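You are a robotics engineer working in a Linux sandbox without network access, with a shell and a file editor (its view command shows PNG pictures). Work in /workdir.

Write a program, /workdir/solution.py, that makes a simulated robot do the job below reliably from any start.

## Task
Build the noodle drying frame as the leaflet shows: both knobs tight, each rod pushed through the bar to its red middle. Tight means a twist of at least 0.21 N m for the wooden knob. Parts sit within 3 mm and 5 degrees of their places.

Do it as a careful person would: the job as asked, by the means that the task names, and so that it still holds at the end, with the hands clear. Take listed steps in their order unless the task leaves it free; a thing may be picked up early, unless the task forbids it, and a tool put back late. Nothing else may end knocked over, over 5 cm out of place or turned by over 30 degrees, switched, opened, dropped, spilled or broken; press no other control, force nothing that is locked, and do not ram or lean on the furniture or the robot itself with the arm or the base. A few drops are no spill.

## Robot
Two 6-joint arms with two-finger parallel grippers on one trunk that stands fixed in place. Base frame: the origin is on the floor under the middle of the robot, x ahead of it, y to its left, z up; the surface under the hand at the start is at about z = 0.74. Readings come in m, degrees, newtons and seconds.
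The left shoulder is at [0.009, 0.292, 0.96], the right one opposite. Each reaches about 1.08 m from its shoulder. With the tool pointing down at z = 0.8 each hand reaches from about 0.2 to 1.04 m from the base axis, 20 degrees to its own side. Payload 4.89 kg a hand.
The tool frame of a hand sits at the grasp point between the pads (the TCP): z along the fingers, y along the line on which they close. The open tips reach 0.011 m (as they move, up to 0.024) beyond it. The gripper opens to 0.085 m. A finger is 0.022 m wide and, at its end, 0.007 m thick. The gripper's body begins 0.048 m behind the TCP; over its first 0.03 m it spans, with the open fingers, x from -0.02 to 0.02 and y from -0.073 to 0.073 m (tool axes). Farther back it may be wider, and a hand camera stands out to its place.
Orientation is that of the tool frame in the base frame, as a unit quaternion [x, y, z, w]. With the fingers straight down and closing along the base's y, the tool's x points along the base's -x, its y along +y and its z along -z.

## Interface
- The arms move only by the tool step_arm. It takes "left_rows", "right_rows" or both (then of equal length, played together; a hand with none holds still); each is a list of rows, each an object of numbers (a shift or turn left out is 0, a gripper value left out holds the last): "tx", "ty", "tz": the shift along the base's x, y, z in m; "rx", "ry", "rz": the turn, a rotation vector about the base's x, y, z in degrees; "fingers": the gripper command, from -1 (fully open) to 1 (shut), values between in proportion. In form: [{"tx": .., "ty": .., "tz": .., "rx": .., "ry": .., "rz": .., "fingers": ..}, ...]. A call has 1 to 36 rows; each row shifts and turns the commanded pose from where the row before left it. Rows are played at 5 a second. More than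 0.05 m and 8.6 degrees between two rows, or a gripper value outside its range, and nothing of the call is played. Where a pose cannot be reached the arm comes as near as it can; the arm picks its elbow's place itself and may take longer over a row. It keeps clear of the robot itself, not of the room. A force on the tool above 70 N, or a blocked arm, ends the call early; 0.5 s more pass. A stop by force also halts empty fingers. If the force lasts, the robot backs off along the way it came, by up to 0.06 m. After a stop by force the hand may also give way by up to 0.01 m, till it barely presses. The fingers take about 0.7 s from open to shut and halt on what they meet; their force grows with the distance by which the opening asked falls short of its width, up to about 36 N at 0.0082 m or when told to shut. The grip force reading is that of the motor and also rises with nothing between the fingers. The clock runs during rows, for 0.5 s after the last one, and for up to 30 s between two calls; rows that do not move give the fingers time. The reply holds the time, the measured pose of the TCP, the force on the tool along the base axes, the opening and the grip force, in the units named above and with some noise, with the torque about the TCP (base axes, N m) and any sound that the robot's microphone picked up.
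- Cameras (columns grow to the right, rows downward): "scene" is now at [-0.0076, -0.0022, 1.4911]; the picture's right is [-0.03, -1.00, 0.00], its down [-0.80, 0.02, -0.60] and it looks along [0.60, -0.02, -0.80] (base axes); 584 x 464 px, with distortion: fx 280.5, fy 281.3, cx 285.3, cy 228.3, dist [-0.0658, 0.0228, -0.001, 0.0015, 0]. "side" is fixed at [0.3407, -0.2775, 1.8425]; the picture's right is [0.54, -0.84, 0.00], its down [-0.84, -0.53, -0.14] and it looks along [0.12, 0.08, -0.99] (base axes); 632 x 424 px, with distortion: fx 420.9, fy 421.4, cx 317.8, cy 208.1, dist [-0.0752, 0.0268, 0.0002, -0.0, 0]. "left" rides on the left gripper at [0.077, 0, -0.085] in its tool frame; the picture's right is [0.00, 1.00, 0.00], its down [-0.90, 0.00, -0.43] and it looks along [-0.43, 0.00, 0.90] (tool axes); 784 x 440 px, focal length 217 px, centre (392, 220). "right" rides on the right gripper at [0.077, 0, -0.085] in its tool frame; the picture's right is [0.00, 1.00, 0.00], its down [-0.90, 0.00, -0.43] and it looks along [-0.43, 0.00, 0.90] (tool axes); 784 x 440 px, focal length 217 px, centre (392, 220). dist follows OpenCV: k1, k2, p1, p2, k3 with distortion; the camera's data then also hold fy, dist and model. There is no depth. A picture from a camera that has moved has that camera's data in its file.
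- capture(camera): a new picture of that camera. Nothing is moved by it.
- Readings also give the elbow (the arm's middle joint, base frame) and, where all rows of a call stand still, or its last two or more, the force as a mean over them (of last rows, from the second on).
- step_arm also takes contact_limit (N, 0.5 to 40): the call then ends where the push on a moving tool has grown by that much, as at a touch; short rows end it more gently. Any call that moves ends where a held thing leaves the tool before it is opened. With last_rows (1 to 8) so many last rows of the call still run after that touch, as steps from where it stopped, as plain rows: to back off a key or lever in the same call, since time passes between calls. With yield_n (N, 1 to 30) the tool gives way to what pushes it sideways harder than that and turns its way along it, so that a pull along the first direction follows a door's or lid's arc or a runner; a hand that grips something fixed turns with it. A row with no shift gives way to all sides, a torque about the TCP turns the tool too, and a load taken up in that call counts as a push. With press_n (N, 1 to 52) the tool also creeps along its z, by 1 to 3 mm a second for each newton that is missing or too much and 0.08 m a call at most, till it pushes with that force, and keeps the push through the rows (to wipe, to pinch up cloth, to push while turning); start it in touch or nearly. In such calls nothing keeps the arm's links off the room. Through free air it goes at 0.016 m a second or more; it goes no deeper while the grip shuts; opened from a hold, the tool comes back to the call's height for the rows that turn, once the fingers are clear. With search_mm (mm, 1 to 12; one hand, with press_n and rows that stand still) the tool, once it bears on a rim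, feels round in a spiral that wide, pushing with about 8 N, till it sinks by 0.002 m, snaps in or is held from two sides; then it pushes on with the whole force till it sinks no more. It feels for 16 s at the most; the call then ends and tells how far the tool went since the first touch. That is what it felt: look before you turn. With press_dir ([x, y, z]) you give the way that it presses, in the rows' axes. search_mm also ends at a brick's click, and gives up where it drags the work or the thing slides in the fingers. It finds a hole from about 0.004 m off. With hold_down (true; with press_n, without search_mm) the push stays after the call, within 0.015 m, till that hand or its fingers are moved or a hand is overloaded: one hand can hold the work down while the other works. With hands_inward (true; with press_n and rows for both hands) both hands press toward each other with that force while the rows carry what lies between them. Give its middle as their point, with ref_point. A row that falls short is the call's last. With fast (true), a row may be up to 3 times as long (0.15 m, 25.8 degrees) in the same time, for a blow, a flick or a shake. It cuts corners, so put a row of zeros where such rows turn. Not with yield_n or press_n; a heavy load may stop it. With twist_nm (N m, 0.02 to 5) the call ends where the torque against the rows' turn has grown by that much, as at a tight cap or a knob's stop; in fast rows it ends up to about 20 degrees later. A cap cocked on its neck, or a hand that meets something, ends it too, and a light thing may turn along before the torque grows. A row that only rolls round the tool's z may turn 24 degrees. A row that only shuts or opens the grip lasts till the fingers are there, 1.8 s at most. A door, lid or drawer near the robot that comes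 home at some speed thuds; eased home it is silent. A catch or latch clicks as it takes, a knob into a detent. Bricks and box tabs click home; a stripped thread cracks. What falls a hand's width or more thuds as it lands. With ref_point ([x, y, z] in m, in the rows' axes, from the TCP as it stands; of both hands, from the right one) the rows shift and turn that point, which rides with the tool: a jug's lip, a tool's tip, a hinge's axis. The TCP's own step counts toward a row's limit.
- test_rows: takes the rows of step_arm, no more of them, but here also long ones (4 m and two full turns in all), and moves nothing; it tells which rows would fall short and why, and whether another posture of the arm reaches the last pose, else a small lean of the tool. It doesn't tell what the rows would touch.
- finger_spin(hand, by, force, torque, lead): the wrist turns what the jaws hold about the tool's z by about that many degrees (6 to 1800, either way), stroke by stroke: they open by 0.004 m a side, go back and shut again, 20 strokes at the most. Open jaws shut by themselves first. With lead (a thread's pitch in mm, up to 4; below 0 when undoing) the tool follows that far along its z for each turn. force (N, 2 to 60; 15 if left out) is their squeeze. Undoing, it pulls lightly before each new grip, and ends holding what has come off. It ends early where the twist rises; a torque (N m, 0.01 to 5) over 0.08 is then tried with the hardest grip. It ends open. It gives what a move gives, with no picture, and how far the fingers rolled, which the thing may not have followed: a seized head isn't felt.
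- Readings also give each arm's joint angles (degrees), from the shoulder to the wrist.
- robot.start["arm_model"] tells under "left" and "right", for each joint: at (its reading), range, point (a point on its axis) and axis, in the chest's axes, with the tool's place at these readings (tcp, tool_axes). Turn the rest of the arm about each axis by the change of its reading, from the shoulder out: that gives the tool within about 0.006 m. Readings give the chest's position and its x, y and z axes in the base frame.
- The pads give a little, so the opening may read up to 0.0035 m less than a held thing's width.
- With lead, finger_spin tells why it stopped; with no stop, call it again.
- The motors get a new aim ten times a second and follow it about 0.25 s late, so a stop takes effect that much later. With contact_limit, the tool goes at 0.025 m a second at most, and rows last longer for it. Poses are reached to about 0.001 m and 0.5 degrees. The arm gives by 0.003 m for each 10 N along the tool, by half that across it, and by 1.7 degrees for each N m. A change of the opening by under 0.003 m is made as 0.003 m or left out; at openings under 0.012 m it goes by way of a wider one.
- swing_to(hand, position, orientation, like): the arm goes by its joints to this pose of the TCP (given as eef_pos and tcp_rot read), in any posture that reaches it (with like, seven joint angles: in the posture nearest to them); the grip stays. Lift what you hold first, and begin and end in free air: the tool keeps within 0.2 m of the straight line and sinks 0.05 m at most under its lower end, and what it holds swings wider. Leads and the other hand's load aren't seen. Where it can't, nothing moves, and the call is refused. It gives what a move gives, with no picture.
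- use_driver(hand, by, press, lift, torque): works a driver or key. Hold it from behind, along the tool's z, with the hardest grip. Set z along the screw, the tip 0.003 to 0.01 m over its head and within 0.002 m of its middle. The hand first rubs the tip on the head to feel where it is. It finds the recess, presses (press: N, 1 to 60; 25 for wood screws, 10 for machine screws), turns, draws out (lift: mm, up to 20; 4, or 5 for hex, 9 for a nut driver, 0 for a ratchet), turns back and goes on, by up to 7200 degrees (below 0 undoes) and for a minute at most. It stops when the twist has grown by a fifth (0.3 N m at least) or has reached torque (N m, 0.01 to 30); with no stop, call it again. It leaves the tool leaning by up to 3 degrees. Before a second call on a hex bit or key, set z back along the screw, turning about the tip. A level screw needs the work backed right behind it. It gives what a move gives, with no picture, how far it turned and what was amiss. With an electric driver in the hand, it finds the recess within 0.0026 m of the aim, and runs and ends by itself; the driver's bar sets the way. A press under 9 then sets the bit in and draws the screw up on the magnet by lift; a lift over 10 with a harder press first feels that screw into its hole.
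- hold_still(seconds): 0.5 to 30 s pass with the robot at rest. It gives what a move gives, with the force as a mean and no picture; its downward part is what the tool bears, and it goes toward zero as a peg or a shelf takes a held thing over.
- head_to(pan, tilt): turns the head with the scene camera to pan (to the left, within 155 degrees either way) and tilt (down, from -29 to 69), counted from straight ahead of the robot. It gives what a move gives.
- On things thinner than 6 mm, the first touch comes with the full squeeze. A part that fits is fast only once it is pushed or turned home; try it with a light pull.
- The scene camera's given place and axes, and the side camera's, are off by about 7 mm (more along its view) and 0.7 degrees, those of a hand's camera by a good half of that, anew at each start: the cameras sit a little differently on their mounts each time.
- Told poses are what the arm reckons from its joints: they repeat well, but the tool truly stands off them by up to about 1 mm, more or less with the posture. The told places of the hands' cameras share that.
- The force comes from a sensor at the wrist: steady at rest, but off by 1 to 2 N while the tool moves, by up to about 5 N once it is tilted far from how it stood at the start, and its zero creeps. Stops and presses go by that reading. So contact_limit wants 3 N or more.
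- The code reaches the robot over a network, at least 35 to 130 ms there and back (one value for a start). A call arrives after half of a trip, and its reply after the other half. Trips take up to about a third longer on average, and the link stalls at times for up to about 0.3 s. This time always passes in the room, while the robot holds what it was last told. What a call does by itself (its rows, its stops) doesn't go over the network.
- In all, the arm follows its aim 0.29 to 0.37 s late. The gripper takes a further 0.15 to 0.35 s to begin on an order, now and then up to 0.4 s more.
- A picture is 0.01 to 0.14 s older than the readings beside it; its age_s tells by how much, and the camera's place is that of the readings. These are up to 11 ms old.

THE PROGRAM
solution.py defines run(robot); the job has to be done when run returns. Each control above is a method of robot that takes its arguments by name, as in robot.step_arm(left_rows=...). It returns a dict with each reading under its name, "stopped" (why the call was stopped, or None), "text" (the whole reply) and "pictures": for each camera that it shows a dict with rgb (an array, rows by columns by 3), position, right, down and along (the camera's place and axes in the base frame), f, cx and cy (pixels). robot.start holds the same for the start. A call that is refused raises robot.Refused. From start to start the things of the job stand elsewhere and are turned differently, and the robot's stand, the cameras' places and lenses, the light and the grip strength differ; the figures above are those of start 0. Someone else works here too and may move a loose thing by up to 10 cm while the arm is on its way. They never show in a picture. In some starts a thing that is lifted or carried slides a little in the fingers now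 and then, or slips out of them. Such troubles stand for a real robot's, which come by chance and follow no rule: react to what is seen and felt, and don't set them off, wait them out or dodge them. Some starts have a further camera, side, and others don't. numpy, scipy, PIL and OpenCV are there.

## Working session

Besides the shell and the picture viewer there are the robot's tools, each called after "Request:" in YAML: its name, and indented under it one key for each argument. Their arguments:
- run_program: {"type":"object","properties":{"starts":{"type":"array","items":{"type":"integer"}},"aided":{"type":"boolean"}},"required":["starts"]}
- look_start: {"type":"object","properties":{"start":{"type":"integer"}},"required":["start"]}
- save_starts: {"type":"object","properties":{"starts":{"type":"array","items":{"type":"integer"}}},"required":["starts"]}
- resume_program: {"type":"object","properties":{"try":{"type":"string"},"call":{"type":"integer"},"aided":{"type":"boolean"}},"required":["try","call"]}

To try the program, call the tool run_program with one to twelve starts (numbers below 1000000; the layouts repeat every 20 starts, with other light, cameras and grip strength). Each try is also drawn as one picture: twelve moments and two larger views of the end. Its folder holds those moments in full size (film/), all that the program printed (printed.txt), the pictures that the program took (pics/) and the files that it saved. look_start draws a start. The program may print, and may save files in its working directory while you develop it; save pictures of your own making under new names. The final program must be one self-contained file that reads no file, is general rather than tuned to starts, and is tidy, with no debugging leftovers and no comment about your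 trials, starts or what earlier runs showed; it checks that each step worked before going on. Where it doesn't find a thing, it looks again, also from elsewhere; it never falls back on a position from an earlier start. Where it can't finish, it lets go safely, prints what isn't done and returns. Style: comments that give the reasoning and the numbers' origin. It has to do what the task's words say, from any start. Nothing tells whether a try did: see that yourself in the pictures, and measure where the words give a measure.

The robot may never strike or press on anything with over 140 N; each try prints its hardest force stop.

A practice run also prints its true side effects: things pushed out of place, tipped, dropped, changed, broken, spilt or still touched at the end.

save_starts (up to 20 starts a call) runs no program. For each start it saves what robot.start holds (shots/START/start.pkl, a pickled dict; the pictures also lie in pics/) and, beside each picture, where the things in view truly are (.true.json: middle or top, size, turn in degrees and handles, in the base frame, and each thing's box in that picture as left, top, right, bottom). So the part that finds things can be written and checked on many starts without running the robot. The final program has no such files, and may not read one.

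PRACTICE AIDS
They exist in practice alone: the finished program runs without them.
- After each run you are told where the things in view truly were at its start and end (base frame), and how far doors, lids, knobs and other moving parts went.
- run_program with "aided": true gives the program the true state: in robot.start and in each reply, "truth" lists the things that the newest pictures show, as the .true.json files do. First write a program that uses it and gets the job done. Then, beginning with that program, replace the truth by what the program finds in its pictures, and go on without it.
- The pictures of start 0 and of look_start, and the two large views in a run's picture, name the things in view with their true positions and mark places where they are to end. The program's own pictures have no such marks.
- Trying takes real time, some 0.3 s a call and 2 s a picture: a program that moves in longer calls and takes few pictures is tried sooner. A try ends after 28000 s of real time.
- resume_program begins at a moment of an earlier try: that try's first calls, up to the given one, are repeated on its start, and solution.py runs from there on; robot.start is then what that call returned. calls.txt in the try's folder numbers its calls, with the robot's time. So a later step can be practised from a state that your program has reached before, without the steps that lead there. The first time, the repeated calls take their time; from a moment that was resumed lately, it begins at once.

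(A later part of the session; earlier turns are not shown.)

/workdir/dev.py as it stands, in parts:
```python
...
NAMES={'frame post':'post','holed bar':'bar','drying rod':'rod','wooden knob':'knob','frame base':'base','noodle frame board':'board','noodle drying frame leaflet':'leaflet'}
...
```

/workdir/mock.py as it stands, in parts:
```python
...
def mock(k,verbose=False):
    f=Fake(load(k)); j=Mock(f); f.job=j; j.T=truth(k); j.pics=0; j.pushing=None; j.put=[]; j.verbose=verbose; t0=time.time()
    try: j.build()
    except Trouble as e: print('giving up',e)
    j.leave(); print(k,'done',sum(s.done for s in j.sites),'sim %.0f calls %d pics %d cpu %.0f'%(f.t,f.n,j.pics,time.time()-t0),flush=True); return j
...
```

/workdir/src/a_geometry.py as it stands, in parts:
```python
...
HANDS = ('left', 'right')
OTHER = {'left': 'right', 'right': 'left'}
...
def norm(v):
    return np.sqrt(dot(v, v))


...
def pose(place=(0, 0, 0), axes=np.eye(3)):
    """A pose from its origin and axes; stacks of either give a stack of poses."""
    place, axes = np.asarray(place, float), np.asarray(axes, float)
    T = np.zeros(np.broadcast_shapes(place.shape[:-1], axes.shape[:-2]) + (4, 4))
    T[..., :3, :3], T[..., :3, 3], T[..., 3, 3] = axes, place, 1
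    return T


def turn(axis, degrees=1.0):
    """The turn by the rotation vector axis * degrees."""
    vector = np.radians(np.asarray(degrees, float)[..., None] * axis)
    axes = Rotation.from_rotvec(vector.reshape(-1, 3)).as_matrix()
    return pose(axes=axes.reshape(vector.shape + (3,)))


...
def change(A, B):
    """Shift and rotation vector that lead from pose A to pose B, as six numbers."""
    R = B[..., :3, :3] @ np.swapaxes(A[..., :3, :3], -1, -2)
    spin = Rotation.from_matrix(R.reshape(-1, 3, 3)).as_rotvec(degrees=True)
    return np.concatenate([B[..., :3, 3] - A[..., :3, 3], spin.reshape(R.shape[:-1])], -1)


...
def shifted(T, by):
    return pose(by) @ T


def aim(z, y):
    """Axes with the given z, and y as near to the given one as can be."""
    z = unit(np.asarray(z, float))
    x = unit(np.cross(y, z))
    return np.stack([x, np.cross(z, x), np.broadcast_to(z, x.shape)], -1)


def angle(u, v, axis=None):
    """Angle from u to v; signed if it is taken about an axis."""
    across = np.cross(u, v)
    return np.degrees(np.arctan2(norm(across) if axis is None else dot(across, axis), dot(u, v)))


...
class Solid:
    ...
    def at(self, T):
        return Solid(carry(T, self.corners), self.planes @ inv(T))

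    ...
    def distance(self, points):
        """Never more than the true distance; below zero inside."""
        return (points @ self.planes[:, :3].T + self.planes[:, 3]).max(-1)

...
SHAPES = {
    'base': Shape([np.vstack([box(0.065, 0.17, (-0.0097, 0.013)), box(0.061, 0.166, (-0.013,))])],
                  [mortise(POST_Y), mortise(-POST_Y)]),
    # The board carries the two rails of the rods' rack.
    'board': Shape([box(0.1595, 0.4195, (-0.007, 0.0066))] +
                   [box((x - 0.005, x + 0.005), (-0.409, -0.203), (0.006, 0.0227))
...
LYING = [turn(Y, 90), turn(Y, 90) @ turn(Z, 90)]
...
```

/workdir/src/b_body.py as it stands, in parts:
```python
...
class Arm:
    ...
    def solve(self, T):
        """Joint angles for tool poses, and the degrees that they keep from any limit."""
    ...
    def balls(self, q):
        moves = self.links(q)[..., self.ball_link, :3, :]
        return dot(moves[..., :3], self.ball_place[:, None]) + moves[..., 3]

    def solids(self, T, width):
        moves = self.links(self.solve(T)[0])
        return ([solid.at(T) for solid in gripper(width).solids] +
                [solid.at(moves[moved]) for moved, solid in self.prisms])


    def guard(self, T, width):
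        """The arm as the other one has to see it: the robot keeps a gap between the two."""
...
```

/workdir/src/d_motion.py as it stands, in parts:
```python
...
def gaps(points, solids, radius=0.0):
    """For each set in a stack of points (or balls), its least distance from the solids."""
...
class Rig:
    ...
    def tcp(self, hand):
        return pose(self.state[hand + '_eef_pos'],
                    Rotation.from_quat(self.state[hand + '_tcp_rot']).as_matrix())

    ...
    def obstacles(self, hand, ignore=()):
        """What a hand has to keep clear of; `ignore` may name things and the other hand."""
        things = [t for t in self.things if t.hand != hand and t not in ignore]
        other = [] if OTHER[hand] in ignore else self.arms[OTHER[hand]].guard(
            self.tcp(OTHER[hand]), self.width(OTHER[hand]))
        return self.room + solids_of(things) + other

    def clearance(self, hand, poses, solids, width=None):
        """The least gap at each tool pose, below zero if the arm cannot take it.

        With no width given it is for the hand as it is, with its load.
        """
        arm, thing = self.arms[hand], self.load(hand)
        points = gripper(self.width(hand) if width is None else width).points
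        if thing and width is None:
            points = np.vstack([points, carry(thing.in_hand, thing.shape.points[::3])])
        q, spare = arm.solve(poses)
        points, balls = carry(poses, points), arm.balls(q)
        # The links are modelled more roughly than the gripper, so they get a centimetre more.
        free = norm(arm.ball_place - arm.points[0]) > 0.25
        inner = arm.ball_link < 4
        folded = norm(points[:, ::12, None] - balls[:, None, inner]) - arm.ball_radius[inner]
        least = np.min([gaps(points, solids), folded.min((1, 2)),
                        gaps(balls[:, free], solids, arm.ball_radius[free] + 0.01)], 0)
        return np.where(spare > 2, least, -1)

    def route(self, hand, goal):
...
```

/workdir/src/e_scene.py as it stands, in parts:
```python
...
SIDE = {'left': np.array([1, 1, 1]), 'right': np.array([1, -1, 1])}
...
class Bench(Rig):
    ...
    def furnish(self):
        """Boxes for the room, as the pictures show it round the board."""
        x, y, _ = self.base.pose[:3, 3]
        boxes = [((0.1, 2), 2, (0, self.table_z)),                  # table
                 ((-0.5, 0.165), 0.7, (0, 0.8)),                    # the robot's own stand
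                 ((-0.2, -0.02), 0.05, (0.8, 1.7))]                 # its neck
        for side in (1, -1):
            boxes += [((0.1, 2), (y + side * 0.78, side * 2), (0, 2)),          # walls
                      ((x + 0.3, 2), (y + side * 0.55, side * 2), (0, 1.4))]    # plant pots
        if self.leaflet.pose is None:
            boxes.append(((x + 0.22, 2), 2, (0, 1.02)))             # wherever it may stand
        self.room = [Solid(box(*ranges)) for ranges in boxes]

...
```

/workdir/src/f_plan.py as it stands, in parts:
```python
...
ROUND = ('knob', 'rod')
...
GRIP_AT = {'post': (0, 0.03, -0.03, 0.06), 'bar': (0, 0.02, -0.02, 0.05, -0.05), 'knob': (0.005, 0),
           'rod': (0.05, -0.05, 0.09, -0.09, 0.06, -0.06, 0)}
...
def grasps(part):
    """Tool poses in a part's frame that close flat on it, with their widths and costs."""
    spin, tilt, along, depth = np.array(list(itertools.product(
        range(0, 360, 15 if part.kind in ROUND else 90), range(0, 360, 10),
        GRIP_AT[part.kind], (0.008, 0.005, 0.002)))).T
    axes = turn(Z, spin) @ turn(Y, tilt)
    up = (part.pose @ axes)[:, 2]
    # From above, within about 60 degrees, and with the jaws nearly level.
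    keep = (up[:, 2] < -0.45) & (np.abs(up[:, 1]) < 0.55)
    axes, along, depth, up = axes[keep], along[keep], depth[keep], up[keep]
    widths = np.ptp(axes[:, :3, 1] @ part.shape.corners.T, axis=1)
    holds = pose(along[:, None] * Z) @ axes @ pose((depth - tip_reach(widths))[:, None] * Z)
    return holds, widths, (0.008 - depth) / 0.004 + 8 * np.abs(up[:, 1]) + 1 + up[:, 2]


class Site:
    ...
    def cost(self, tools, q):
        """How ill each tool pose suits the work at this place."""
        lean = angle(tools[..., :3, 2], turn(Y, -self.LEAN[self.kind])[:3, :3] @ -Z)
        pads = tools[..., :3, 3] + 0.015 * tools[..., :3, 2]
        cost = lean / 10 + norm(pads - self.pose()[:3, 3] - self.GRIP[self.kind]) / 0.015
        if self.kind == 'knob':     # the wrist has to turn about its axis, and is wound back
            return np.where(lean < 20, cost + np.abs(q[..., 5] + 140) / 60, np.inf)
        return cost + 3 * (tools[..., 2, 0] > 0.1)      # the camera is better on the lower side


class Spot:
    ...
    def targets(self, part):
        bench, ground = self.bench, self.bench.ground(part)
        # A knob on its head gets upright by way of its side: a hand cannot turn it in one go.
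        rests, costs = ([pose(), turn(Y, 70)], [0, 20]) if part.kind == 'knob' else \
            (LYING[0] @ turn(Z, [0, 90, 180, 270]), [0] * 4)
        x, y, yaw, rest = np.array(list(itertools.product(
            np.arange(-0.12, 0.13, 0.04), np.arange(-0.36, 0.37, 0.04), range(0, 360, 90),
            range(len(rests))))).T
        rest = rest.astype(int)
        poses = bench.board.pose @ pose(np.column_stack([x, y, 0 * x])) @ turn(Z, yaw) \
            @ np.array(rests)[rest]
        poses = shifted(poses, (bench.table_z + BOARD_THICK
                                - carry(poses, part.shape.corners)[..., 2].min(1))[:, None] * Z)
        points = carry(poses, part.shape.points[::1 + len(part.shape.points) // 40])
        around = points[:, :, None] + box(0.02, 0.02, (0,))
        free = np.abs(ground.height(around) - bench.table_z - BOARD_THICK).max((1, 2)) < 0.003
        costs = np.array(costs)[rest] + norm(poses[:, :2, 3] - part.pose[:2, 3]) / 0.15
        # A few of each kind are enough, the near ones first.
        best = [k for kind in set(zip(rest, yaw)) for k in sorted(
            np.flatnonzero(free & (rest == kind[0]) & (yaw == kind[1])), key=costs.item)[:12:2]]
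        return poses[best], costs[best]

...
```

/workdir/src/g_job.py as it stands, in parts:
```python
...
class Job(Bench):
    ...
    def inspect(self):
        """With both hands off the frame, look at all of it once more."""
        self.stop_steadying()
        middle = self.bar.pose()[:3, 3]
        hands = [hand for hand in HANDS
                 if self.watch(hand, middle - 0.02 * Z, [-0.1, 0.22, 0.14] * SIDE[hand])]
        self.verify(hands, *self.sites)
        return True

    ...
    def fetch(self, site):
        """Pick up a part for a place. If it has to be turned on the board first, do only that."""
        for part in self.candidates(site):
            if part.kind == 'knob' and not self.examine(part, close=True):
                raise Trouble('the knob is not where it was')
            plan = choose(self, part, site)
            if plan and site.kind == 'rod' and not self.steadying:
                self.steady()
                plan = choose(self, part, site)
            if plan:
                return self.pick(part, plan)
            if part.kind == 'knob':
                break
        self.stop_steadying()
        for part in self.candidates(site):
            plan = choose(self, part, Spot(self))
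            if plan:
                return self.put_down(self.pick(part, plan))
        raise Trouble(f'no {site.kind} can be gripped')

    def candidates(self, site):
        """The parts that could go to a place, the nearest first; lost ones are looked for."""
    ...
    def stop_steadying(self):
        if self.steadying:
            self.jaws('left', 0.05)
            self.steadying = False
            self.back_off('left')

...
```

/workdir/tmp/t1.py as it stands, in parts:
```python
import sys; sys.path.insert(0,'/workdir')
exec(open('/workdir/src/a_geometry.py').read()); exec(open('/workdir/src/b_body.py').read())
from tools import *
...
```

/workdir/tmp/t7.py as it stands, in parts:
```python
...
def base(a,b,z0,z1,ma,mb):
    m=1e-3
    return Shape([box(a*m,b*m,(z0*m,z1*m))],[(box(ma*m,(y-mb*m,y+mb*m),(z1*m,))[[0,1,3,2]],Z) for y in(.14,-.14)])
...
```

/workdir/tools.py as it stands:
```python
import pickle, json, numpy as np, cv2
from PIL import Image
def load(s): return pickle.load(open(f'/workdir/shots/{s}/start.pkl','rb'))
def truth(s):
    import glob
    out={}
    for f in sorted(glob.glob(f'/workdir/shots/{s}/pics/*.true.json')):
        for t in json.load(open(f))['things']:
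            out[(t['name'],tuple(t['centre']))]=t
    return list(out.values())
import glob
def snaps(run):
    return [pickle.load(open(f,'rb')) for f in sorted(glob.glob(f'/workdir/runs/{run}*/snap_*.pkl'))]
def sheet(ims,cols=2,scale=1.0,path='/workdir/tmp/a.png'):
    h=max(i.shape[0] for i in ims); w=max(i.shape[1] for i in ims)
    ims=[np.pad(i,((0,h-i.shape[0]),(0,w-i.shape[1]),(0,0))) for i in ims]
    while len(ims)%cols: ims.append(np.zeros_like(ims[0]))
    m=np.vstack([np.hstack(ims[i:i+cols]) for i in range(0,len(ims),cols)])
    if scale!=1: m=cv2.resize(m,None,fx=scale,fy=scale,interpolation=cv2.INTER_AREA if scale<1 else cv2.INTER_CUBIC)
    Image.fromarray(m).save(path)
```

```bash
cd /workdir && (python3 mock.py 6 5 > tmp/m1.txt 2>&1 & python3 mock.py 8 19 > tmp/m2.txt 2>&1; wait); cat tmp/m1.txt tmp/m2.txt | cut -c1-200; python3 - <<'E'
exec(open('/workdir/dev.py').read())
for k in range(20):
    T=truth(k); print(k,[(NAMES[x['name']],x['centre'],x['yaw'],x['tilt']) for x in T if NAMES[x['name']] in('knob','bar','leaflet','base')])
E
```

```text
   post left w32+24 hold [-16.   0.  60.] pick z[ 0.  0. -1.] x[-1.  0. -0.] place z[ 0.  0. -1.] x[-1.  0. -0.] q[  6.  26. 118. 144.  90.   6.]
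   down post [0.5   0.23  0.766] tilt 90
   post left w32+24 hold [-16.   0.  60.] pick z[ 0.  0. -1.] x[-1. -0. -0.] place z[ 0.  0. -1.] x[-1.  0. -0.] q[  6.  26. 118. 144.  90.   6.]
   down post [0.5   0.23  0.766] tilt 90
   post left w32+24 hold [-16.   0.  60.] pick z[ 0.  0. -1.] x[-1.  0. -0.] place z[ 0.  0. -1.] x[-1.  0. -0.] q[  6.  26. 118. 144.  90.   6.]
   down post [0.5   0.23  0.766] tilt 90
   post left w32+24 hold [-16.   0.  60.] pick z[ 0.  0. -1.] x[-1.  0. -0.] place z[ 0.  0. -1.] x[-1.  0. -0.] q[  6.  26. 118. 144.  90.   6.]
   down post [0.5   0.23  0.766] tilt 90
   post left w32+24 hold [-16.   0.  60.] pick z[ 0.  0. -1.] x[-1.  0. -0.] place z[ 0.  0. -1.] x[-1.  0. -0.] q[  6.  26. 118. 144.  90.   6.]
   down post [0.5   0.23  0.766] tilt 90
   post left w32+24 hold [-16.   0.  60.] pick z[ 0.  0. -1.] x[-1.  0. -0.] place z[ 0.  0. -1.] x[-1.  0. -0.] q[  6.  26. 118. 144.  90.   6.]
   down post [0.5   0.23  0.766] tilt 90
   post left w32+24 hold [-16.   0.  60.] pick z[ 0.  0. -1.] x[-1.  0. -0.] place z[ 0.  0. -1.] x[-1.  0. -0.] q[  6.  26. 118. 144.  90.   6.]
   down post [0.5   0.23  0.766] tilt 90
   post left w32+24 hold [-16.   0.  60.] pick z[ 0.  0. -1.] x[-1.  0. -0.] place z[ 0.  0. -1.] x[-1.  0. -0.] q[  6.  26. 118. 144.  90.   6.]
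   down post [0.5   0.23  0.766] tilt 90
   post left w32+24 hold [-16.   0.  60.] pick z[ 0.  0. -1.] x[-1.  0. -0.] place z[ 0.  0. -1.] x[-1.  0. -0.] q[  6.  26. 118. 144.  90.   6.]
   down post [0.5   0.23  0.766] tilt 90
   post left w32+24 hold [-16.   0.  60.] pick z[ 0.  0. -1.] x[-1.  0. -0.] place z[ 0.  0. -1.] x[-1.  0. -0.] q[  6.  26. 118. 144.  90.   6.]
   down post [0.5   0.23  0.766] tilt 90
giving up too many tries at the post at -140 mm
6 done 0 sim 274 calls 132 pics 49 cpu 17
   post left w32+24 hold [-17.   0.  14.] pick z[-0.64  0.   -0.77] x[-0.8  0.   0.6] place z[ 0.77  0.   -0.64] x[-0.6  0.  -0.8] q[ 52.  29. 121. 186. 127.  39.]
   watch right True [ 0.1  -0.13  0.03] off 0.03
   post left w32+24 hold [-17.   0.  14.] pick z[-0.64  0.   -0.77] x[-0.8  0.   0.6] place z[ 0.77  0.   -0.64] x[-0.6  0.  -0.8] q[ 12.  16. 157. 223. 100.   8.]
   watch right True [-0.1  -0.18  0.04] off 0.06
   bar right w30+24 hold [ 0. 16. -0.] pick z[ 0.  0. -1.] x[ 0. -1. -0.] place z[ 0.  0. -1.] x[-0. -1. -0.] q[ 41.  23.  84. 106.  90. -49.]
   watch left True [-0.21  0.11  0.07] off 0.01
   knob left w31+13 hold [ 0.  0. 21.] pick z[-0. -0. -1.] x[ 0.5  0.9 -0. ] place z[-0.  0. -1.] x[ 1. -0. -0.] q[  37.   15.   89.  104.   90. -143.]
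   watch right True [-0.12 -0.16  0.04] off 0.06
knob at +140 mm: no knob can be gripped
knob at +140 mm: no knob can be gripped
knob at +140 mm: no knob can be gripped
knob at +140 mm: no knob can be gripped
knob at +140 mm: no knob can be gripped
knob at +140 mm: no knob can be gripped
knob at +140 mm: no knob can be gripped
knob at +140 mm: no knob can be gripped
knob at +140 mm: no knob can be gripped
knob at +140 mm: no knob can be gripped
giving up too many tries at the knob at +140 mm
5 done 4 sim 536 calls 113 pics 70 cpu 15
   post left w32+24 hold [-14.   0.  17.] pick z[-0.77  0.   -0.64] x[-0.6  0.   0.8] place z[ 0.64  0.   -0.77] x[-0.8  0.  -0.6] q[ 55.  32. 104. 161. 122.  48.]
   watch right True [ 0.08 -0.16  0.06] off 0.04
   post left w32+24 hold [-16.   0.   9.] pick z[-0.5   0.   -0.87] x[-0.9  0.   0.5] place z[ 0.87  0.   -0.5 ] x[-0.5  0.  -0.9] q[ 35.  31. 146. 232. 120.  19.]
   watch right True [ 0.13 -0.15  0.07] off 0.07
   bar right w30+24 hold [ 0. 16.  0.] pick z[-0.  0. -1.] x[-0. -1.  0.] place z[-0.  0. -1.] x[-0. -1. -0.] q[ 33.  12.  97. 110.  90. -57.]
   watch left True [-0.2   0.12  0.06] off 0.02
   knob left w31+24 hold [-0.  0. 16.] pick z[ 0. -0. -1.] x[-0.3  1.  -0. ] place z[ 0. -0. -1.] x[-0.3  1.  -0. ] q[  5.  31. 109. 139.  90. -70.]
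   down knob [0.62  0.24  0.769] tilt 0
   knob left w31+24 hold [-0.  0. 16.] pick z[ 0. -0. -1.] x[-0.3  1.  -0. ] place z[ 0. -0. -1.] x[-0.3  1.  -0. ] q[  5.  31. 109. 139.  90. -70.]
   down knob [0.62  0.24  0.769] tilt 0
   knob left w31+24 hold [-0.  0. 16.] pick z[ 0. -0. -1.] x[-0.3  1.  -0. ] place z[ 0. -0. -1.] x[-0.3  1.  -0. ] q[  5.  31. 109. 139.  90. -70.]
   down knob [0.62  0.24  0.769] tilt 0
   knob left w31+24 hold [-0.  0. 16.] pick z[ 0. -0. -1.] x[-0.3  1.  -0. ] place z[ 0. -0. -1.] x[-0.3  1.  -0. ] q[  5.  31. 109. 139.  90. -70.]
   down knob [0.62  0.24  0.769] tilt 0
   knob left w31+24 hold [-0.  0. 21.] pick z[ 0. -0. -1.] x[-0.3  1.  -0. ] place z[ 0. -0. -1.] x[-0.3  1.  -0. ] q[  5.  30. 109. 139.  90. -70.]
   down knob [0.62  0.24  0.769] tilt 0
   knob left w31+24 hold [-0.  0. 16.] pick z[ 0. -0. -1.] x[-0.3  1.  -0. ] place z[ 0. -0. -1.] x[-0.3  1.  -0. ] q[  5.  31. 109. 139.  90. -70.]
   down knob [0.62  0.24  0.769] tilt 0
   knob left w31+24 hold [-0.  0. 21.] pick z[ 0. -0. -1.] x[-0.3  1.  -0. ] place z[ 0. -0. -1.] x[-0.3  1.  -0. ] q[  5.  30. 109. 139.  90. -70.]
   down knob [0.62  0.24  0.769] tilt 0
   watch left True [-0.08  0.01  0.14] off 0.06
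   knob left w31+24 hold [-0.  0. 16.] pick z[ 0. -0. -1.] x[-0.3  1.  -0. ] place z[ 0. -0. -1.] x[-0.3  1.  -0. ] q[  5.  31. 109. 139.  90. -70.]
   down knob [0.62  0.24  0.769] tilt 0
   knob left w31+24 hold [-0.  0. 21.] pick z[ 0. -0. -1.] x[-0.3  1.  -0. ] place z[ 0. -0. -1.] x[-0.3  1.  -0. ] q[  5.  30. 109. 139.  90. -70.]
   down knob [0.62  0.24  0.769] tilt 0
   knob left w31+24 hold [-0.  0. 16.] pick z[ 0. -0. -1.] x[-0.3  1.  -0. ] place z[ 0. -0. -1.] x[-0.3  1.  -0. ] q[  5.  31. 109. 139.  90. -70.]
   down knob [0.62  0.24  0.769] tilt 0
giving up too many tries at the knob at -140 mm
8 done 3 sim 494 calls 198 pics 99 cpu 21
   post left w32+24 hold [-17.   0.  14.] pick z[-0.64  0.   -0.77] x[-0.8  0.   0.6] place z[ 0.77  0.   -0.64] x[-0.6  0.  -0.8] q[ 47.  31. 117. 187. 124.  35.]
   watch right True [ 0.08 -0.15  0.07] off 0.04
   post left w32+24 hold [-17.   0.  14.] pick z[-0.64  0.   -0.77] x[-0.8  0.   0.6] place z[ 0.77  0.   -0.64] x[-0.6  0.  -0.8] q[ 10.  19. 151. 219.  98.   7.]
   watch right True [ 0.15 -0.13  0.1 ] off 0.10
bar: no bar can be gripped
bar: no bar can be gripped
bar: no bar can be gripped
bar: no bar can be gripped
bar: no bar can be gripped
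bar: no bar can be gripped
bar: no bar can be gripped
bar: no bar can be gripped
bar: no bar can be gripped
bar: no bar can be gripped
giving up too many tries at the bar
19 done 2 sim 134 calls 42 pics 29 cpu 13
0 [('bar', [0.65, -0.05, 0.768], -90.0, 0), ('knob', [0.392, 0.119, 0.769], -152.0, 0), ('knob', [0.706, 0.13, 0.769], 92.0, 0), ('base', [0.505, -0.05, 0.767], -90.0, 0), ('leaflet', [0.918, -0.294, 0.873], -77.0, 0)]
1 [('bar', [0.65, 0.05, 0.768], -90.0, 0), ('knob', [0.399, 0.043, 0.769], -67.0, 0), ('knob', [0.469, 0.272, 0.769], -55.0, 0), ('leaflet', [0.853, -0.173, 0.873], -84.0, 0), ('base', [0.505, 0.05, 0.767], -90.0, 0)]
2 [('bar', [0.689, -0.069, 0.768], -81.0, 0), ('knob', [0.457, 0.364, 0.769], -65.0, 0), ('knob', [0.607, -0.063, 0.769], -94.0, 0), ('leaflet', [0.869, -0.372, 0.873], -88.0, 0), ('base', [0.505, -0.05, 0.767], -90.0, 0)]
3 [('bar', [0.6, 0.05, 0.768], -90.0, 0), ('knob', [0.38, 0.265, 0.769], 92.0, 0), ('knob', [0.557, 0.464, 0.769], 86.0, 0), ('base', [0.455, 0.05, 0.767], -90.0, 0), ('leaflet', [0.866, -0.192, 0.873], -82.0, 0)]
4 [('bar', [0.672, 0.116, 0.768], -85.0, 0), ('knob', [0.405, 0.282, 0.769], 45.0, 0), ('knob', [0.58, 0.268, 0.769], -90.0, 0), ('base', [0.505, 0.05, 0.767], -90.0, 0), ('leaflet', [0.897, -0.221, 0.873], -103.0, 0)]
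5 [('bar', [0.577, 0.113, 0.768], 92.0, 0), ('knob', [0.349, 0.23, 0.769], 162.0, 0), ('knob', [0.706, 0.161, 0.756], -84.0, 180), ('leaflet', [0.804, -0.209, 0.873], -83.0, 0), ('base', [0.455, 0.1, 0.767], -90.0, 0)]
6 [('bar', [0.624, -0.072, 0.768], -79.0, 0), ('knob', [0.427, 0.384, 0.756], 130.0, 5), ('knob', [0.348, -0.026, 0.769], -61.0, 0), ('base', [0.455, -0.05, 0.767], -90.0, 0)]
7 [('bar', [0.65, 0.05, 0.768], -90.0, 0), ('knob', [0.533, 0.509, 0.756], 4.0, 180), ('knob', [0.401, 0.08, 0.769], -38.0, 0), ('base', [0.505, 0.05, 0.767], -90.0, 0), ('leaflet', [0.918, -0.178, 0.873], -107.0, 0)]
8 [('bar', [0.6, 0.0, 0.768], -90.0, 0), ('knob', [0.634, 0.233, 0.769], 24.0, 0), ('knob', [0.697, 0.135, 0.756], -54.0, 180), ('leaflet', [0.78, -0.212, 0.873], -88.0, 0), ('base', [0.455, 0.0, 0.767], -90.0, 0)]
9 [('bar', [0.691, 0.067, 0.768], -79.0, 0), ('knob', [0.604, 0.017, 0.769], -170.0, 0), ('knob', [0.479, 0.281, 0.769], 124.0, 0), ('leaflet', [0.888, -0.223, 0.873], -79.0, 0), ('base', [0.505, 0.05, 0.767], -90.0, 0)]
10 [('bar', [0.617, 0.016, 0.768], -86.0, 0), ('knob', [0.342, 0.23, 0.769], -85.0, 0), ('knob', [0.553, 0.22, 0.769], -64.0, 0), ('leaflet', [0.814, -0.271, 0.873], -100.0, 0), ('base', [0.455, 0.0, 0.767], -90.0, 0)]
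11 [('bar', [0.667, 0.074, 0.768], -104.0, 0), ('knob', [0.556, 0.505, 0.756], -97.0, 180), ('knob', [0.395, 0.22, 0.769], 63.0, 0), ('base', [0.505, 0.05, 0.767], -90.0, 0), ('leaflet', [0.844, -0.179, 0.873], -92.0, 0)]
12 [('bar', [0.589, 0.028, 0.768], -100.0, 0), ('knob', [0.299, 0.228, 0.769], -7.0, 0), ('knob', [0.293, 0.132, 0.769], 89.0, 0), ('leaflet', [0.808, -0.227, 0.873], -71.0, 0), ('base', [0.405, 0.05, 0.767], -90.0, 0)]
13 [('bar', [0.65, -0.05, 0.768], -90.0, 0), ('knob', [0.401, 0.101, 0.769], -141.0, 0), ('knob', [0.611, 0.361, 0.769], -102.0, 0), ('base', [0.505, -0.05, 0.767], -90.0, 0), ('leaflet', [0.836, -0.381, 0.873], -89.0, 0)]
14 [('bar', [0.6, 0.05, 0.768], -90.0, 0), ('knob', [0.353, 0.18, 0.769], 133.0, 0), ('knob', [0.49, 0.27, 0.769], -19.0, 0), ('leaflet', [0.773, -0.192, 0.873], -90.0, 0), ('base', [0.455, 0.05, 0.767], -90.0, 0)]
15 [('bar', [0.602, 0.077, 0.768], 97.0, 0), ('knob', [0.477, 0.258, 0.769], -109.0, 0), ('knob', [0.526, 0.483, 0.757], -149.0, 8), ('leaflet', [0.839, -0.189, 0.873], -107.0, 0), ('base', [0.455, 0.05, 0.767], -90.0, 0)]
16 [('bar', [0.665, 0.143, 0.768], -90.0, 0), ('knob', [0.395, 0.312, 0.769], 81.0, 0), ('knob', [0.656, 0.359, 0.769], 61.0, 0), ('leaflet', [0.873, -0.134, 0.873], -102.0, 0), ('base', [0.505, 0.15, 0.767], -90.0, 0)]
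17 [('bar', [0.666, 0.033, 0.768], 88.0, 0), ('knob', [0.8, 0.099, 0.755], -83.0, 70), ('knob', [0.646, 0.27, 0.769], 16.0, 0), ('base', [0.505, 0.05, 0.767], -90.0, 0), ('leaflet', [0.857, -0.192, 0.873], -86.0, 0)]
18 [('bar', [0.633, 0.065, 0.768], 100.0, 0), ('knob', [0.517, 0.26, 0.769], 111.0, 0), ('knob', [0.448, 0.268, 0.769], 75.0, 0), ('leaflet', [0.845, -0.157, 0.873], -93.0, 0), ('base', [0.505, 0.05, 0.767], -90.0, 0)]
19 [('bar', [0.728, 0.068, 0.754], -90.0, 0), ('knob', [0.632, 0.127, 0.769], 17.0, 0), ('knob', [0.657, 0.291, 0.769], 59.0, 0), ('base', [0.505, 0.1, 0.767], -90.0, 0), ('leaflet', [0.878, -0.196, 0.873], -86.0, 0)]
```

```bash
cd /workdir && cat > tmp/q.py <<'E'
import sys; sys.argv=['x']
exec(open('/workdir/mock.py').read().split("if __name__")[0])
class Stop(Exception): pass
oc=choose
def choose(rig,part,site):
    p=oc(rig,part,site)
    if p is None and site.kind!='spot':
        global J,P,S; J,P,S=rig,part,site; raise Stop
    return p
try: mock(8,True)
except Stop: pass
print(P.pose,S,[J.tcp(h) for h in HANDS])
for h in HANDS:
  for yaw in range(0,360,30):
    T=pose(S.pose()[:3,3]+0.016*Z,aim(-Z,Y))@turn(Z,yaw)
    w=shifted(T,np.linspace(0,.039,6)[:,None]*Z)
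    print(h,yaw,J.arms[h].solve(T),J.clearance(h,w,J.obstacles(h,[P]),.031).round(3),J.clearance(h,w,J.obstacles(h,[P,OTHER[h]]),.031).min().round(3))
E
python3 tmp/q.py
```

```text
   post left w32+24 hold [-14.   0.  17.] pick z[-0.77  0.   -0.64] x[-0.6  0.   0.8] place z[ 0.64  0.   -0.77] x[-0.8  0.  -0.6] q[ 55.  32. 104. 161. 122.  48.]
   watch right True [ 0.08 -0.16  0.06] off 0.04
   post left w32+24 hold [-16.   0.   9.] pick z[-0.5   0.   -0.87] x[-0.9  0.   0.5] place z[ 0.87  0.   -0.5 ] x[-0.5  0.  -0.9] q[ 35.  31. 146. 232. 120.  19.]
   watch right True [ 0.13 -0.15  0.07] off 0.07
   bar right w30+24 hold [ 0. 16.  0.] pick z[-0.  0. -1.] x[-0. -1.  0.] place z[-0.  0. -1.] x[-0. -1. -0.] q[ 33.  12.  97. 110.  90. -57.]
   watch left True [-0.2   0.12  0.06] off 0.02
[[-1.     0.    -0.     0.697]
 [ 0.     1.    -0.     0.135]
 [ 0.    -0.    -1.     0.756]
 [ 0.     0.     0.     1.   ]] knob at -140 mm [array([[-0.1974,  0.9788,  0.0539,  0.6983],
       [ 0.8924,  0.2022, -0.4034,  0.1356],
       [-0.4057, -0.0315, -0.9134,  0.8135],
       [ 0.    ,  0.    ,  0.    ,  1.    ]]), array([[-1.  ,  0.  ,  0.  ,  0.5 ],
       [ 0.  ,  1.  , -0.  , -0.47],
       [-0.  , -0.  , -1.  ,  1.1 ],
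       [ 0.  ,  0.  ,  0.  ,  1.  ]])]
left 0 (array([ 43.5275,  25.989 ,  74.38  , 100.366 ,  89.9983,  43.5374]), array(54.38)) [0.008 0.013 0.016 0.024 0.03  0.03 ] 0.008
left 30 (array([ 43.5275,  25.989 ,  74.38  , 100.366 ,  89.9983,  13.5374]), array(54.38)) [0.008 0.013 0.016 0.024 0.03  0.03 ] 0.008
left 60 (array([ 43.5275,  25.989 ,  74.38  , 100.366 ,  89.9983, -16.4626]), array(54.38)) [0.008 0.013 0.016 0.024 0.03  0.03 ] 0.008
left 90 (array([ 43.5275,  25.989 ,  74.38  , 100.366 ,  89.9983, -46.4626]), array(54.38)) [0.008 0.013 0.016 0.024 0.03  0.03 ] 0.008
left 120 (array([ 43.5275,  25.989 ,  74.38  , 100.366 ,  89.9983, -76.4626]), array(54.38)) [0.008 0.013 0.016 0.024 0.03  0.03 ] 0.008
left 150 (array([  43.5275,   25.989 ,   74.38  ,  100.366 ,   89.9983, -106.4626]), array(54.38)) [0.008 0.013 0.016 0.024 0.03  0.03 ] 0.008
left 180 (array([  43.5275,   25.989 ,   74.38  ,  100.366 ,   89.9983, -136.4626]), array(38.5374)) [0.008 0.013 0.016 0.024 0.03  0.03 ] 0.008
left 210 (array([  43.5275,   25.989 ,   74.38  ,  100.366 ,   89.9983, -166.4626]), array(8.5374)) [0.008 0.013 0.016 0.024 0.03  0.03 ] 0.008
left 240 (array([ 43.5275,  25.989 ,  74.38  , 100.366 ,  89.9983, 163.5374]), array(11.4626)) [0.008 0.013 0.016 0.024 0.03  0.03 ] 0.008
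left 270 (array([ 43.5275,  25.989 ,  74.38  , 100.366 ,  89.9983, 133.5374]), array(41.4626)) [0.008 0.013 0.016 0.024 0.03  0.03 ] 0.008
left 300 (array([ 43.5275,  25.989 ,  74.38  , 100.366 ,  89.9983, 103.5374]), array(54.38)) [0.008 0.013 0.016 0.024 0.03  0.03 ] 0.008
left 330 (array([ 43.5275,  25.989 ,  74.38  , 100.366 ,  89.9983,  73.5374]), array(54.38)) [0.008 0.013 0.016 0.024 0.03  0.03 ] 0.008
right 0 (array([ 19.2996,  -1.3488, 108.1491, 106.8075,  89.9994,  19.2881]), array(55.8509)) [0.008 0.013 0.016 0.024 0.03  0.03 ] 0.008
right 30 (array([ 19.2996,  -1.3488, 108.1491, 106.8075,  89.9994,  49.2881]), array(55.8509)) [0.008 0.013 0.016 0.024 0.03  0.03 ] 0.008
right 60 (array([ 19.2996,  -1.3488, 108.1491, 106.8075,  89.9994,  79.2881]), array(55.8509)) [0.008 0.013 0.016 0.024 0.03  0.03 ] 0.008
right 90 (array([ 19.2996,  -1.3488, 108.1491, 106.8075,  89.9994, 109.2881]), array(55.8509)) [0.008 0.013 0.016 0.024 0.03  0.03 ] 0.008
right 120 (array([ 19.2996,  -1.3488, 108.1491, 106.8075,  89.9994, 139.2881]), array(35.7119)) [0.008 0.013 0.016 0.024 0.03  0.03 ] 0.008
right 150 (array([ 19.2996,  -1.3488, 108.1491, 106.8075,  89.9994, 169.2881]), array(5.7119)) [0.008 0.013 0.016 0.024 0.03  0.03 ] 0.008
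right 180 (array([  19.2996,   -1.3488,  108.1491,  106.8075,   89.9994, -160.7119]), array(14.2881)) [0.008 0.013 0.016 0.024 0.03  0.03 ] 0.008
right 210 (array([  19.2996,   -1.3488,  108.1491,  106.8075,   89.9994, -130.7119]), array(44.2881)) [0.008 0.013 0.016 0.024 0.03  0.03 ] 0.008
right 240 (array([  19.2996,   -1.3488,  108.1491,  106.8075,   89.9994, -100.7119]), array(55.8509)) [0.008 0.013 0.016 0.024 0.03  0.03 ] 0.008
right 270 (array([ 19.2996,  -1.3488, 108.1491, 106.8075,  89.9994, -70.7119]), array(55.8509)) [0.008 0.013 0.016 0.024 0.03  0.03 ] 0.008
right 300 (array([ 19.2996,  -1.3488, 108.1491, 106.8075,  89.9994, -40.7119]), array(55.8509)) [0.008 0.013 0.016 0.024 0.03  0.03 ] 0.008
right 330 (array([ 19.2996,  -1.3488, 108.1491, 106.8075,  89.9994, -10.7119]), array(55.8509)) [0.008 0.013 0.016 0.024 0.03  0.03 ] 0.008
```

```bash
cd /workdir && python3 - <<'E'
import re
def sub(f,a,b):
    s=open(f).read(); assert s.count(a)==1,(f,a,s.count(a)); open(f,'w').write(s.replace(a,b))
sub('src/b_body.py','''self.prisms])


    def guard''','''self.prisms])

    def guard''')
sub('src/d_motion.py','''        least = np.min([gaps(points, solids), folded.min((1, 2)),
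                        gaps(balls[:, free], solids, arm.ball_radius[free] + 0.01)], 0)
        return np.where(spare > 2, least, -1)
''','''        # A joint's limit is one more obstacle, with 5 mm for each degree.
        return np.min([gaps(points, solids), folded.min((1, 2)), (spare - 2) * 0.005,
                       gaps(balls[:, free], solids, arm.ball_radius[free] + 0.01)], 0)
''')
sub('src/e_scene.py','''            boxes.append(((x + 0.22, 2), 2, (0, 1.02)))             # wherever it may stand''',
'''            boxes.append(((x + 0.22, 2), (-2, y + 0.1), (0, 1.02)))     # wherever it may stand''')
sub('src/f_plan.py','''    spin, tilt, along, depth = np.array(list(itertools.product(
        range(0, 360, 15 if part.kind in ROUND else 90), range(0, 360, 10),
        GRIP_AT[part.kind], (0.008, 0.005, 0.002)))).T
''','''    # The fingertips go past the part's middle; only flat sides can do with less.
    depths = (0.008, 0.005, 0.002) + (() if part.kind in ROUND else (-0.001, -0.004))
    spin, tilt, along, depth = np.array(list(itertools.product(
        range(0, 360, 15 if part.kind in ROUND else 90), range(0, 360, 10),
        GRIP_AT[part.kind], depths))).T
''')
sub('src/f_plan.py','''            return np.where(lean < 20, cost + np.abs(q[..., 5] + 140) / 60, np.inf)''',
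'''            return np.where(lean < 20, cost + lean / 4 + np.abs(q[..., 5] + 140) / 60, np.inf)''')
sub('src/f_plan.py','''        rests, costs = ([pose(), turn(Y, 70)], [0, 20]) if part.kind == 'knob' else \\
            (LYING[0] @ turn(Z, [0, 90, 180, 270]), [0] * 4)''','''        rests, costs = (turn(Y, [0, 70, 180]), [0, 20, 40]) if part.kind == 'knob' else \\
            (LYING[0] @ turn(Z, [0, 90, 180, 270]), [0] * 4)''')
sub('src/f_plan.py','''        costs = np.array(costs)[rest] + norm(poses[:, :2, 3] - part.pose[:2, 3]) / 0.15
        # A few of each kind are enough, the near ones first.
        best = [k for kind in set(zip(rest, yaw)) for k in sorted(
            np.flatnonzero(free & (rest == kind[0]) & (yaw == kind[1])), key=costs.item)[:12:2]]
''','''        # It is of no use to put a part back as it lay; away from the frame there is more room.
        moved = change(part.pose, poses)
        free &= (norm(moved[:, :3]) > 0.06) | (angle(poses[:, :3, 2], part.pose[:3, 2]) > 45)
        room = SHAPES['base'].solids[0].at(bench.base.pose).distance(poses[:, :3, 3])
        costs = np.array(costs)[rest] + norm(moved[:, :3]) / 0.3 - np.minimum(room, 0.15) / 0.05
        # A few of each kind are enough.
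        best = [k for kind in set(zip(rest, yaw)) for k in sorted(
            np.flatnonzero(free & (rest == kind[0]) & (yaw == kind[1])), key=costs.item)[:18:3]]
''')
sub('src/g_job.py','''        for part in self.candidates(site):
            if part.kind == 'knob' and not''','''        parts = self.candidates(site)
        for part in parts:
            if part.kind == 'knob' and not''')
sub('src/g_job.py','''            if part.kind == 'knob':
                break
        self.stop_steadying()
        for part in self.candidates(site):''','''        self.stop_steadying()
        for part in parts:''')
sub('src/g_job.py',"[-0.1, 0.22, 0.14] * SIDE[hand]","[-0.14, 0.14, 0.2] * SIDE[hand]")
E
(python3 mock.py 16 5 > tmp/m1.txt 2>&1 & python3 mock.py 8 19 > tmp/m2.txt 2>&1; wait); cat tmp/m1.txt tmp/m2.txt | cut -c1-200
```

```text
   post left w32+24 hold [-16.   0.   9.] pick z[-0.5   0.   -0.87] x[-0.9  0.   0.5] place z[ 0.87  0.   -0.5 ] x[-0.5  0.  -0.9] q[ 45.  36. 124. 211. 128.  27.]
   watch right True [ 0.07 -0.15  0.04] off 0.03
   post left w32+24 hold [-17.   0.  14.] pick z[-0.64  0.   -0.77] x[-0.8  0.   0.6] place z[ 0.77  0.   -0.64] x[-0.6  0.  -0.8] q[ -1.  17. 155. 223.  89.  -1.]
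   watch right True [ 0.13 -0.15  0.07] off 0.07
   bar left w30+24 hold [ 0. 16. -0.] pick z[-0. -0. -1.] x[-0.  1. -0.] place z[-0. -0. -1.] x[-0.  1. -0.] q[ 16.   5. 106. 111.  90. -74.]
   watch right True [-0.21 -0.11  0.07] off 0.01
   knob left w31+24 hold [ 0.  0. 21.] pick z[-0. -0. -1.] x[ 0.3  1.  -0. ] place z[-0. -0. -1.] x[ 1.   0.3 -0. ] q[  30.   15.   89.  104.   90. -135.]
   watch right True [-0.06 -0.19  0.04] off 0.06
   knob left w31+24 hold [ 4.  0. 27.] pick z[-0.17  0.   -0.98] x[-1.   0.   0.2] place z[ 0.15  0.09 -0.98] x[0.9 0.5 0.2] q[   3.   -8.  116.  116.   95. -148.]
   watch right True [-0.01 -0.22  0.05] off 0.08
   rod right w10+13 hold [-17.   0.  50.] pick z[ 0.  0. -1.] x[-1.  0. -0.] place z[-0.    0.26 -0.97] x[ 1. -0. -0.] q[  46.   33.   72.  116.   80. -133.]
rod at +100 mm: no clear way for the right arm
rod at +100 mm: no clear way for the right arm
rod at +100 mm: nowhere to put the rod down
rod at +100 mm: no clear way for the right arm
rod at +100 mm: nowhere to put the rod down
rod at +100 mm: no clear way for the right arm
rod at +100 mm: nowhere to put the rod down
rod at +100 mm: no clear way for the right arm
rod at +100 mm: nowhere to put the rod down
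rod at +100 mm: no clear way for the right arm
giving up too many tries at the rod at +100 mm
on leaving: nowhere to put the rod down
16 done 5 sim 761 calls 153 pics 69 cpu 7
   post left w32+24 hold [-17.   0.  14.] pick z[-0.64  0.   -0.77] x[-0.8  0.   0.6] place z[ 0.77  0.   -0.64] x[-0.6  0.  -0.8] q[ 52.  29. 121. 186. 127.  39.]
   watch right True [ 0.09 -0.16  0.06] off 0.04
   post left w32+24 hold [-17.   0.  14.] pick z[-0.64  0.   -0.77] x[-0.8  0.   0.6] place z[ 0.77  0.   -0.64] x[-0.6  0.  -0.8] q[ 12.  16. 157. 223. 100.   8.]
   watch right True [ 0.13 -0.15  0.06] off 0.07
   bar right w30+24 hold [ 0. 16. -0.] pick z[ 0.  0. -1.] x[ 0. -1. -0.] place z[ 0.  0. -1.] x[ 0. -1. -0.] q[ 41.  23.  84. 106.  90. -49.]
   watch left True [0.2  0.11 0.07] off 0.01
   knob left w31+13 hold [ 0.  0. 21.] pick z[-0. -0. -1.] x[ 0.5  0.9 -0. ] place z[-0.  0. -1.] x[ 1. -0. -0.] q[  37.   15.   89.  104.   90. -143.]
   watch right True [-0.09 -0.19  0.02] off 0.07
   knob left w31+24 hold [  0.   0. -11.] pick z[-0. -0. -1.] x[ 0.  1. -0.] place z[ 0.  0. -1.] x[-0.  1. -0.] q[ -14.   29.  114.  142.   90. -104.]
   down knob [0.62  0.42  0.769] tilt 180
   knob left w31+24 hold [-16.   0.  -9.] pick z[-0.87  0.   -0.5 ] x[-0.5  0.   0.9] place z[-0.   -0.77 -0.64] x[ 0.   0.6 -0.8] q[ -33.   37.  105.  109.   50. -135.]
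   down knob [0.62  0.42  0.769] tilt 70
   knob left w31+24 hold [-14.   0.  13.] pick z[ 0.    0.17 -0.98] x[-0.   1.   0.2] place z[-0.   -0.87 -0.5 ] x[ 0.   0.5 -0.9] q[ -35.   41.  102.   98.   45. -144.]
   down knob [0.62  0.42  0.769] tilt 0
   knob left w31+24 hold [ 0.  0. 21.] pick z[-0. -0. -1.] x[-0.  1. -0.] place z[-0. -0. -1.] x[ 0.9  0.5 -0. ] q[   6.   -9.  114.  105.   90. -143.]
   watch right True [ 0.   -0.22  0.05] off 0.08
   rod right w10+13 hold [-15.   0. -58.] pick z[ 0.5   0.   -0.87] x[-0.9  0.  -0.5] place z[ 0.5   0.43 -0.75] x[-0.9  0.2 -0.4] q[ 53.  21. 107. 169.  98.  58.]
   rod right w10+13 hold [-15.   0. -58.] pick z[ 0.5   0.   -0.87] x[-0.9  0.  -0.5] place z[ 0.5   0.22 -0.84] x[-0.9  0.1 -0.5] q[ 54.  18. 105. 153. 106.  54.]
   rod right w10+13 hold [-15.   0. -58.] pick z[ 0.5   0.   -0.87] x[-0.9  0.  -0.5] place z[ 0.5   0.   -0.87] x[-0.9 -0.  -0.5] q[ 55.  17. 101. 137. 114.  51.]
   rod right w10+13 hold [-16.   0. -56.] pick z[ 0.34  0.   -0.94] x[-0.9  0.  -0.3] place z[ 0.34  0.   -0.94] x[-0.9 -0.  -0.3] q[ 49.  13. 103. 129. 105.  47.]
   rod right w10+13 hold [-17.   0. -53.] pick z[ 0.17  0.   -0.98] x[-1.   0.  -0.2] place z[ 0.17  0.   -0.98] x[-1.  -0.  -0.2] q[ 43.  10. 103. 120.  97.  42.]
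   rod right w10+24 hold [-17.   0. -53.] pick z[ 0.17  0.   -0.98] x[-1.   0.  -0.2] place z[ 0.17  0.   -0.98] x[-1.  -0.  -0.2] q[ 39.   5. 108. 121.  96.  39.]
   watch left True [-0.17  0.11  0.24] off 0.06
   watch right True [-0.09 -0.1   0.24] off 0.07
5 done 11 sim 1024 calls 290 pics 142 cpu 12
   post left w32+24 hold [-14.   0.  17.] pick z[-0.77  0.   -0.64] x[-0.6  0.   0.8] place z[ 0.64  0.   -0.77] x[-0.8  0.  -0.6] q[ 55.  32. 104. 161. 122.  48.]
   watch right True [ 0.08 -0.16  0.06] off 0.04
   post left w32+24 hold [-16.   0.   9.] pick z[-0.5   0.   -0.87] x[-0.9  0.   0.5] place z[ 0.87  0.   -0.5 ] x[-0.5  0.  -0.9] q[ 35.  31. 146. 232. 120.  19.]
   watch right True [ 0.13 -0.15  0.07] off 0.07
   bar right w30+24 hold [ 0. 16.  0.] pick z[-0.  0. -1.] x[-0. -1.  0.] place z[-0.  0. -1.] x[-0. -1. -0.] q[ 33.  12.  97. 110.  90. -57.]
   watch left True [-0.2   0.12  0.06] off 0.02
   knob left w31+24 hold [ 0.  0. 21.] pick z[-0. -0. -1.] x[ 0.5  0.9 -0. ] place z[-0.  0. -1.] x[ 1. -0. -0.] q[  44.   26.   74.  100.   90. -136.]
   watch right True [ 0.11 -0.17  0.04] off 0.06
   knob left w31+13 hold [  0.   0. -11.] pick z[-0. -0. -1.] x[ 0.  1. -0.] place z[ 0.  0. -1.] x[-0.  1. -0.] q[ -4.  30. 112. 142.  90. -94.]
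   down knob [0.62  0.32  0.769] tilt 180
   knob left w31+24 hold [-16.   0.  -9.] pick z[-0.87  0.   -0.5 ] x[-0.5  0.   0.9] place z[-0.   -0.77 -0.64] x[ 0.   0.6 -0.8] q[ -24.   35.  111.  121.   45. -124.]
   down knob [0.62  0.32  0.769] tilt 70
   knob left w31+24 hold [-12.   0.  10.] pick z[ 0.    0.34 -0.94] x[-0.   0.9  0.3] place z[-0.   -0.77 -0.64] x[ 0.   0.6 -0.8] q[ -24.   36.  111.  121.   45. -124.]
   down knob [0.62  0.32  0.769] tilt 0
   knob left w31+24 hold [ 0.  0. 21.] pick z[ 0. -0. -1.] x[ 0.3  1.  -0. ] place z[-0. -0. -1.] x[ 1.   0.3 -0. ] q[  19.   -2.  108.  106.   90. -146.]
   watch right True [-0.03 -0.22  0.05] off 0.08
   rod right w10+13 hold [-15.   0. -58.] pick z[ 0.5   0.   -0.87] x[-0.9  0.  -0.5] place z[ 0.5   0.   -0.87] x[-0.9  0.  -0.5] q[ 54.  15. 104. 139. 114.  50.]
   rod right w10+13 hold [-17.   0. -53.] pick z[ 0.17  0.   -0.98] x[-1.   0.  -0.2] place z[ 0.17  0.   -0.98] x[-1.   0.  -0.2] q[ 44.  12. 100. 120.  97.  44.]
   rod right w10+13 hold [-17.   0. -53.] pick z[ 0.17  0.   -0.98] x[-1.   0.  -0.2] place z[ 0.17  0.   -0.98] x[-1.   0.  -0.2] q[ 41.   8. 106. 121.  97.  41.]
   rod right w10+13 hold [-17.   0. -53.] pick z[ 0.17  0.   -0.98] x[-1.   0.  -0.2] place z[ 0.17  0.   -0.98] x[-1.   0.  -0.2] q[ 38.   3. 111. 122.  96.  37.]
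   rod right w10+13 hold [-17.   0. -53.] pick z[ 0.17  0.   -0.98] x[-1.   0.  -0.2] place z[ 0.17  0.   -0.98] x[-1.   0.  -0.2] q[ 34.  -1. 115. 123.  96.  33.]
   rod right w10+24 hold [-17.   0. -53.] pick z[ 0.17  0.   -0.98] x[-1.   0.  -0.2] place z[ 0.17  0.   -0.98] x[-1.   0.  -0.2] q[ 29.  -5. 119. 123.  95.  29.]
   watch right True [-0.19 -0.09  0.22] off 0.07
8 done 11 sim 1040 calls 294 pics 144 cpu 12
   post left w32+24 hold [-17.   0.  14.] pick z[-0.64  0.   -0.77] x[-0.8  0.   0.6] place z[ 0.77  0.   -0.64] x[-0.6  0.  -0.8] q[ 47.  31. 117. 187. 124.  35.]
   watch right True [ 0.07 -0.17  0.06] off 0.04
   post left w32+24 hold [-17.   0.  14.] pick z[-0.64  0.   -0.77] x[-0.8  0.   0.6] place z[ 0.77  0.   -0.64] x[-0.6  0.  -0.8] q[ 10.  19. 151. 219.  98.   7.]
   watch right True [-0.1  -0.2   0.04] off 0.08
   bar right w30+24 hold [ 0. 28.  0.] pick z[-0.  0. -1.] x[-0. -1.  0.] place z[-0.  0. -1.] x[-0. -1. -0.] q[ 38.  26.  76. 103.  90. -52.]
   watch left True [-0.2   0.1   0.07] off 0.00
   watch left True [-0.06 -0.03  0.15] off 0.08
   knob left w31+24 hold [ 4. -1. 27.] pick z[-0.17  0.04 -0.98] x[-1.   0.3  0.2] place z[ 0.17  0.04 -0.98] x[1.  0.3 0.2] q[  37.   17.   87.  111.   98. -128.]
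   watch right True [ 0.14 -0.14  0.06] off 0.06
   knob left w31+24 hold [ 4.  0. 27.] pick z[-0.17  0.   -0.98] x[-1.   0.   0.2] place z[ 0.15  0.09 -0.98] x[0.9 0.5 0.2] q[   9.   -5.  113.  115.   96. -141.]
   watch right True [ 0.18 -0.11  0.05] off 0.07
   rod right w10+13 hold [-17.   0. -60.] pick z[ 0.5   0.   -0.87] x[-0.9  0.  -0.5] place z[ 0.5   0.22 -0.84] x[-0.9  0.1 -0.5] q[ 52.  25.  95. 149. 105.  52.]
   rod right w10+13 hold [-15.   0. -58.] pick z[ 0.5   0.   -0.87] x[-0.9  0.  -0.5] place z[ 0.5  -0.   -0.87] x[-0.9  0.  -0.5] q[ 53.  25.  91. 135. 114.  49.]
   rod right w10+13 hold [-15.   0. -58.] pick z[ 0.5   0.   -0.87] x[-0.9  0.  -0.5] place z[ 0.5  -0.   -0.87] x[-0.9  0.  -0.5] q[ 51.  20.  98. 138. 113.  47.]
   rod right w10+13 hold [-15.   0. -58.] pick z[ 0.5   0.   -0.87] x[-0.9  0.  -0.5] place z[ 0.5  -0.   -0.87] x[-0.9  0.  -0.5] q[ 48.  16. 104. 141. 112.  44.]
   rod right w10+13 hold [-15.   0. -58.] pick z[ 0.5   0.   -0.87] x[-0.9  0.  -0.5] place z[ 0.5  -0.   -0.87] x[-0.9  0.  -0.5] q[ 45.  12. 110. 144. 111.  41.]
   rod right w10+24 hold [-16.   0. -56.] pick z[ 0.34  0.   -0.94] x[-0.9  0.  -0.3] place z[ 0.34 -0.   -0.94] x[-0.9  0.  -0.3] q[ 39.   8. 110. 133. 102.  37.]
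19 done 11 sim 940 calls 250 pics 124 cpu 12
```

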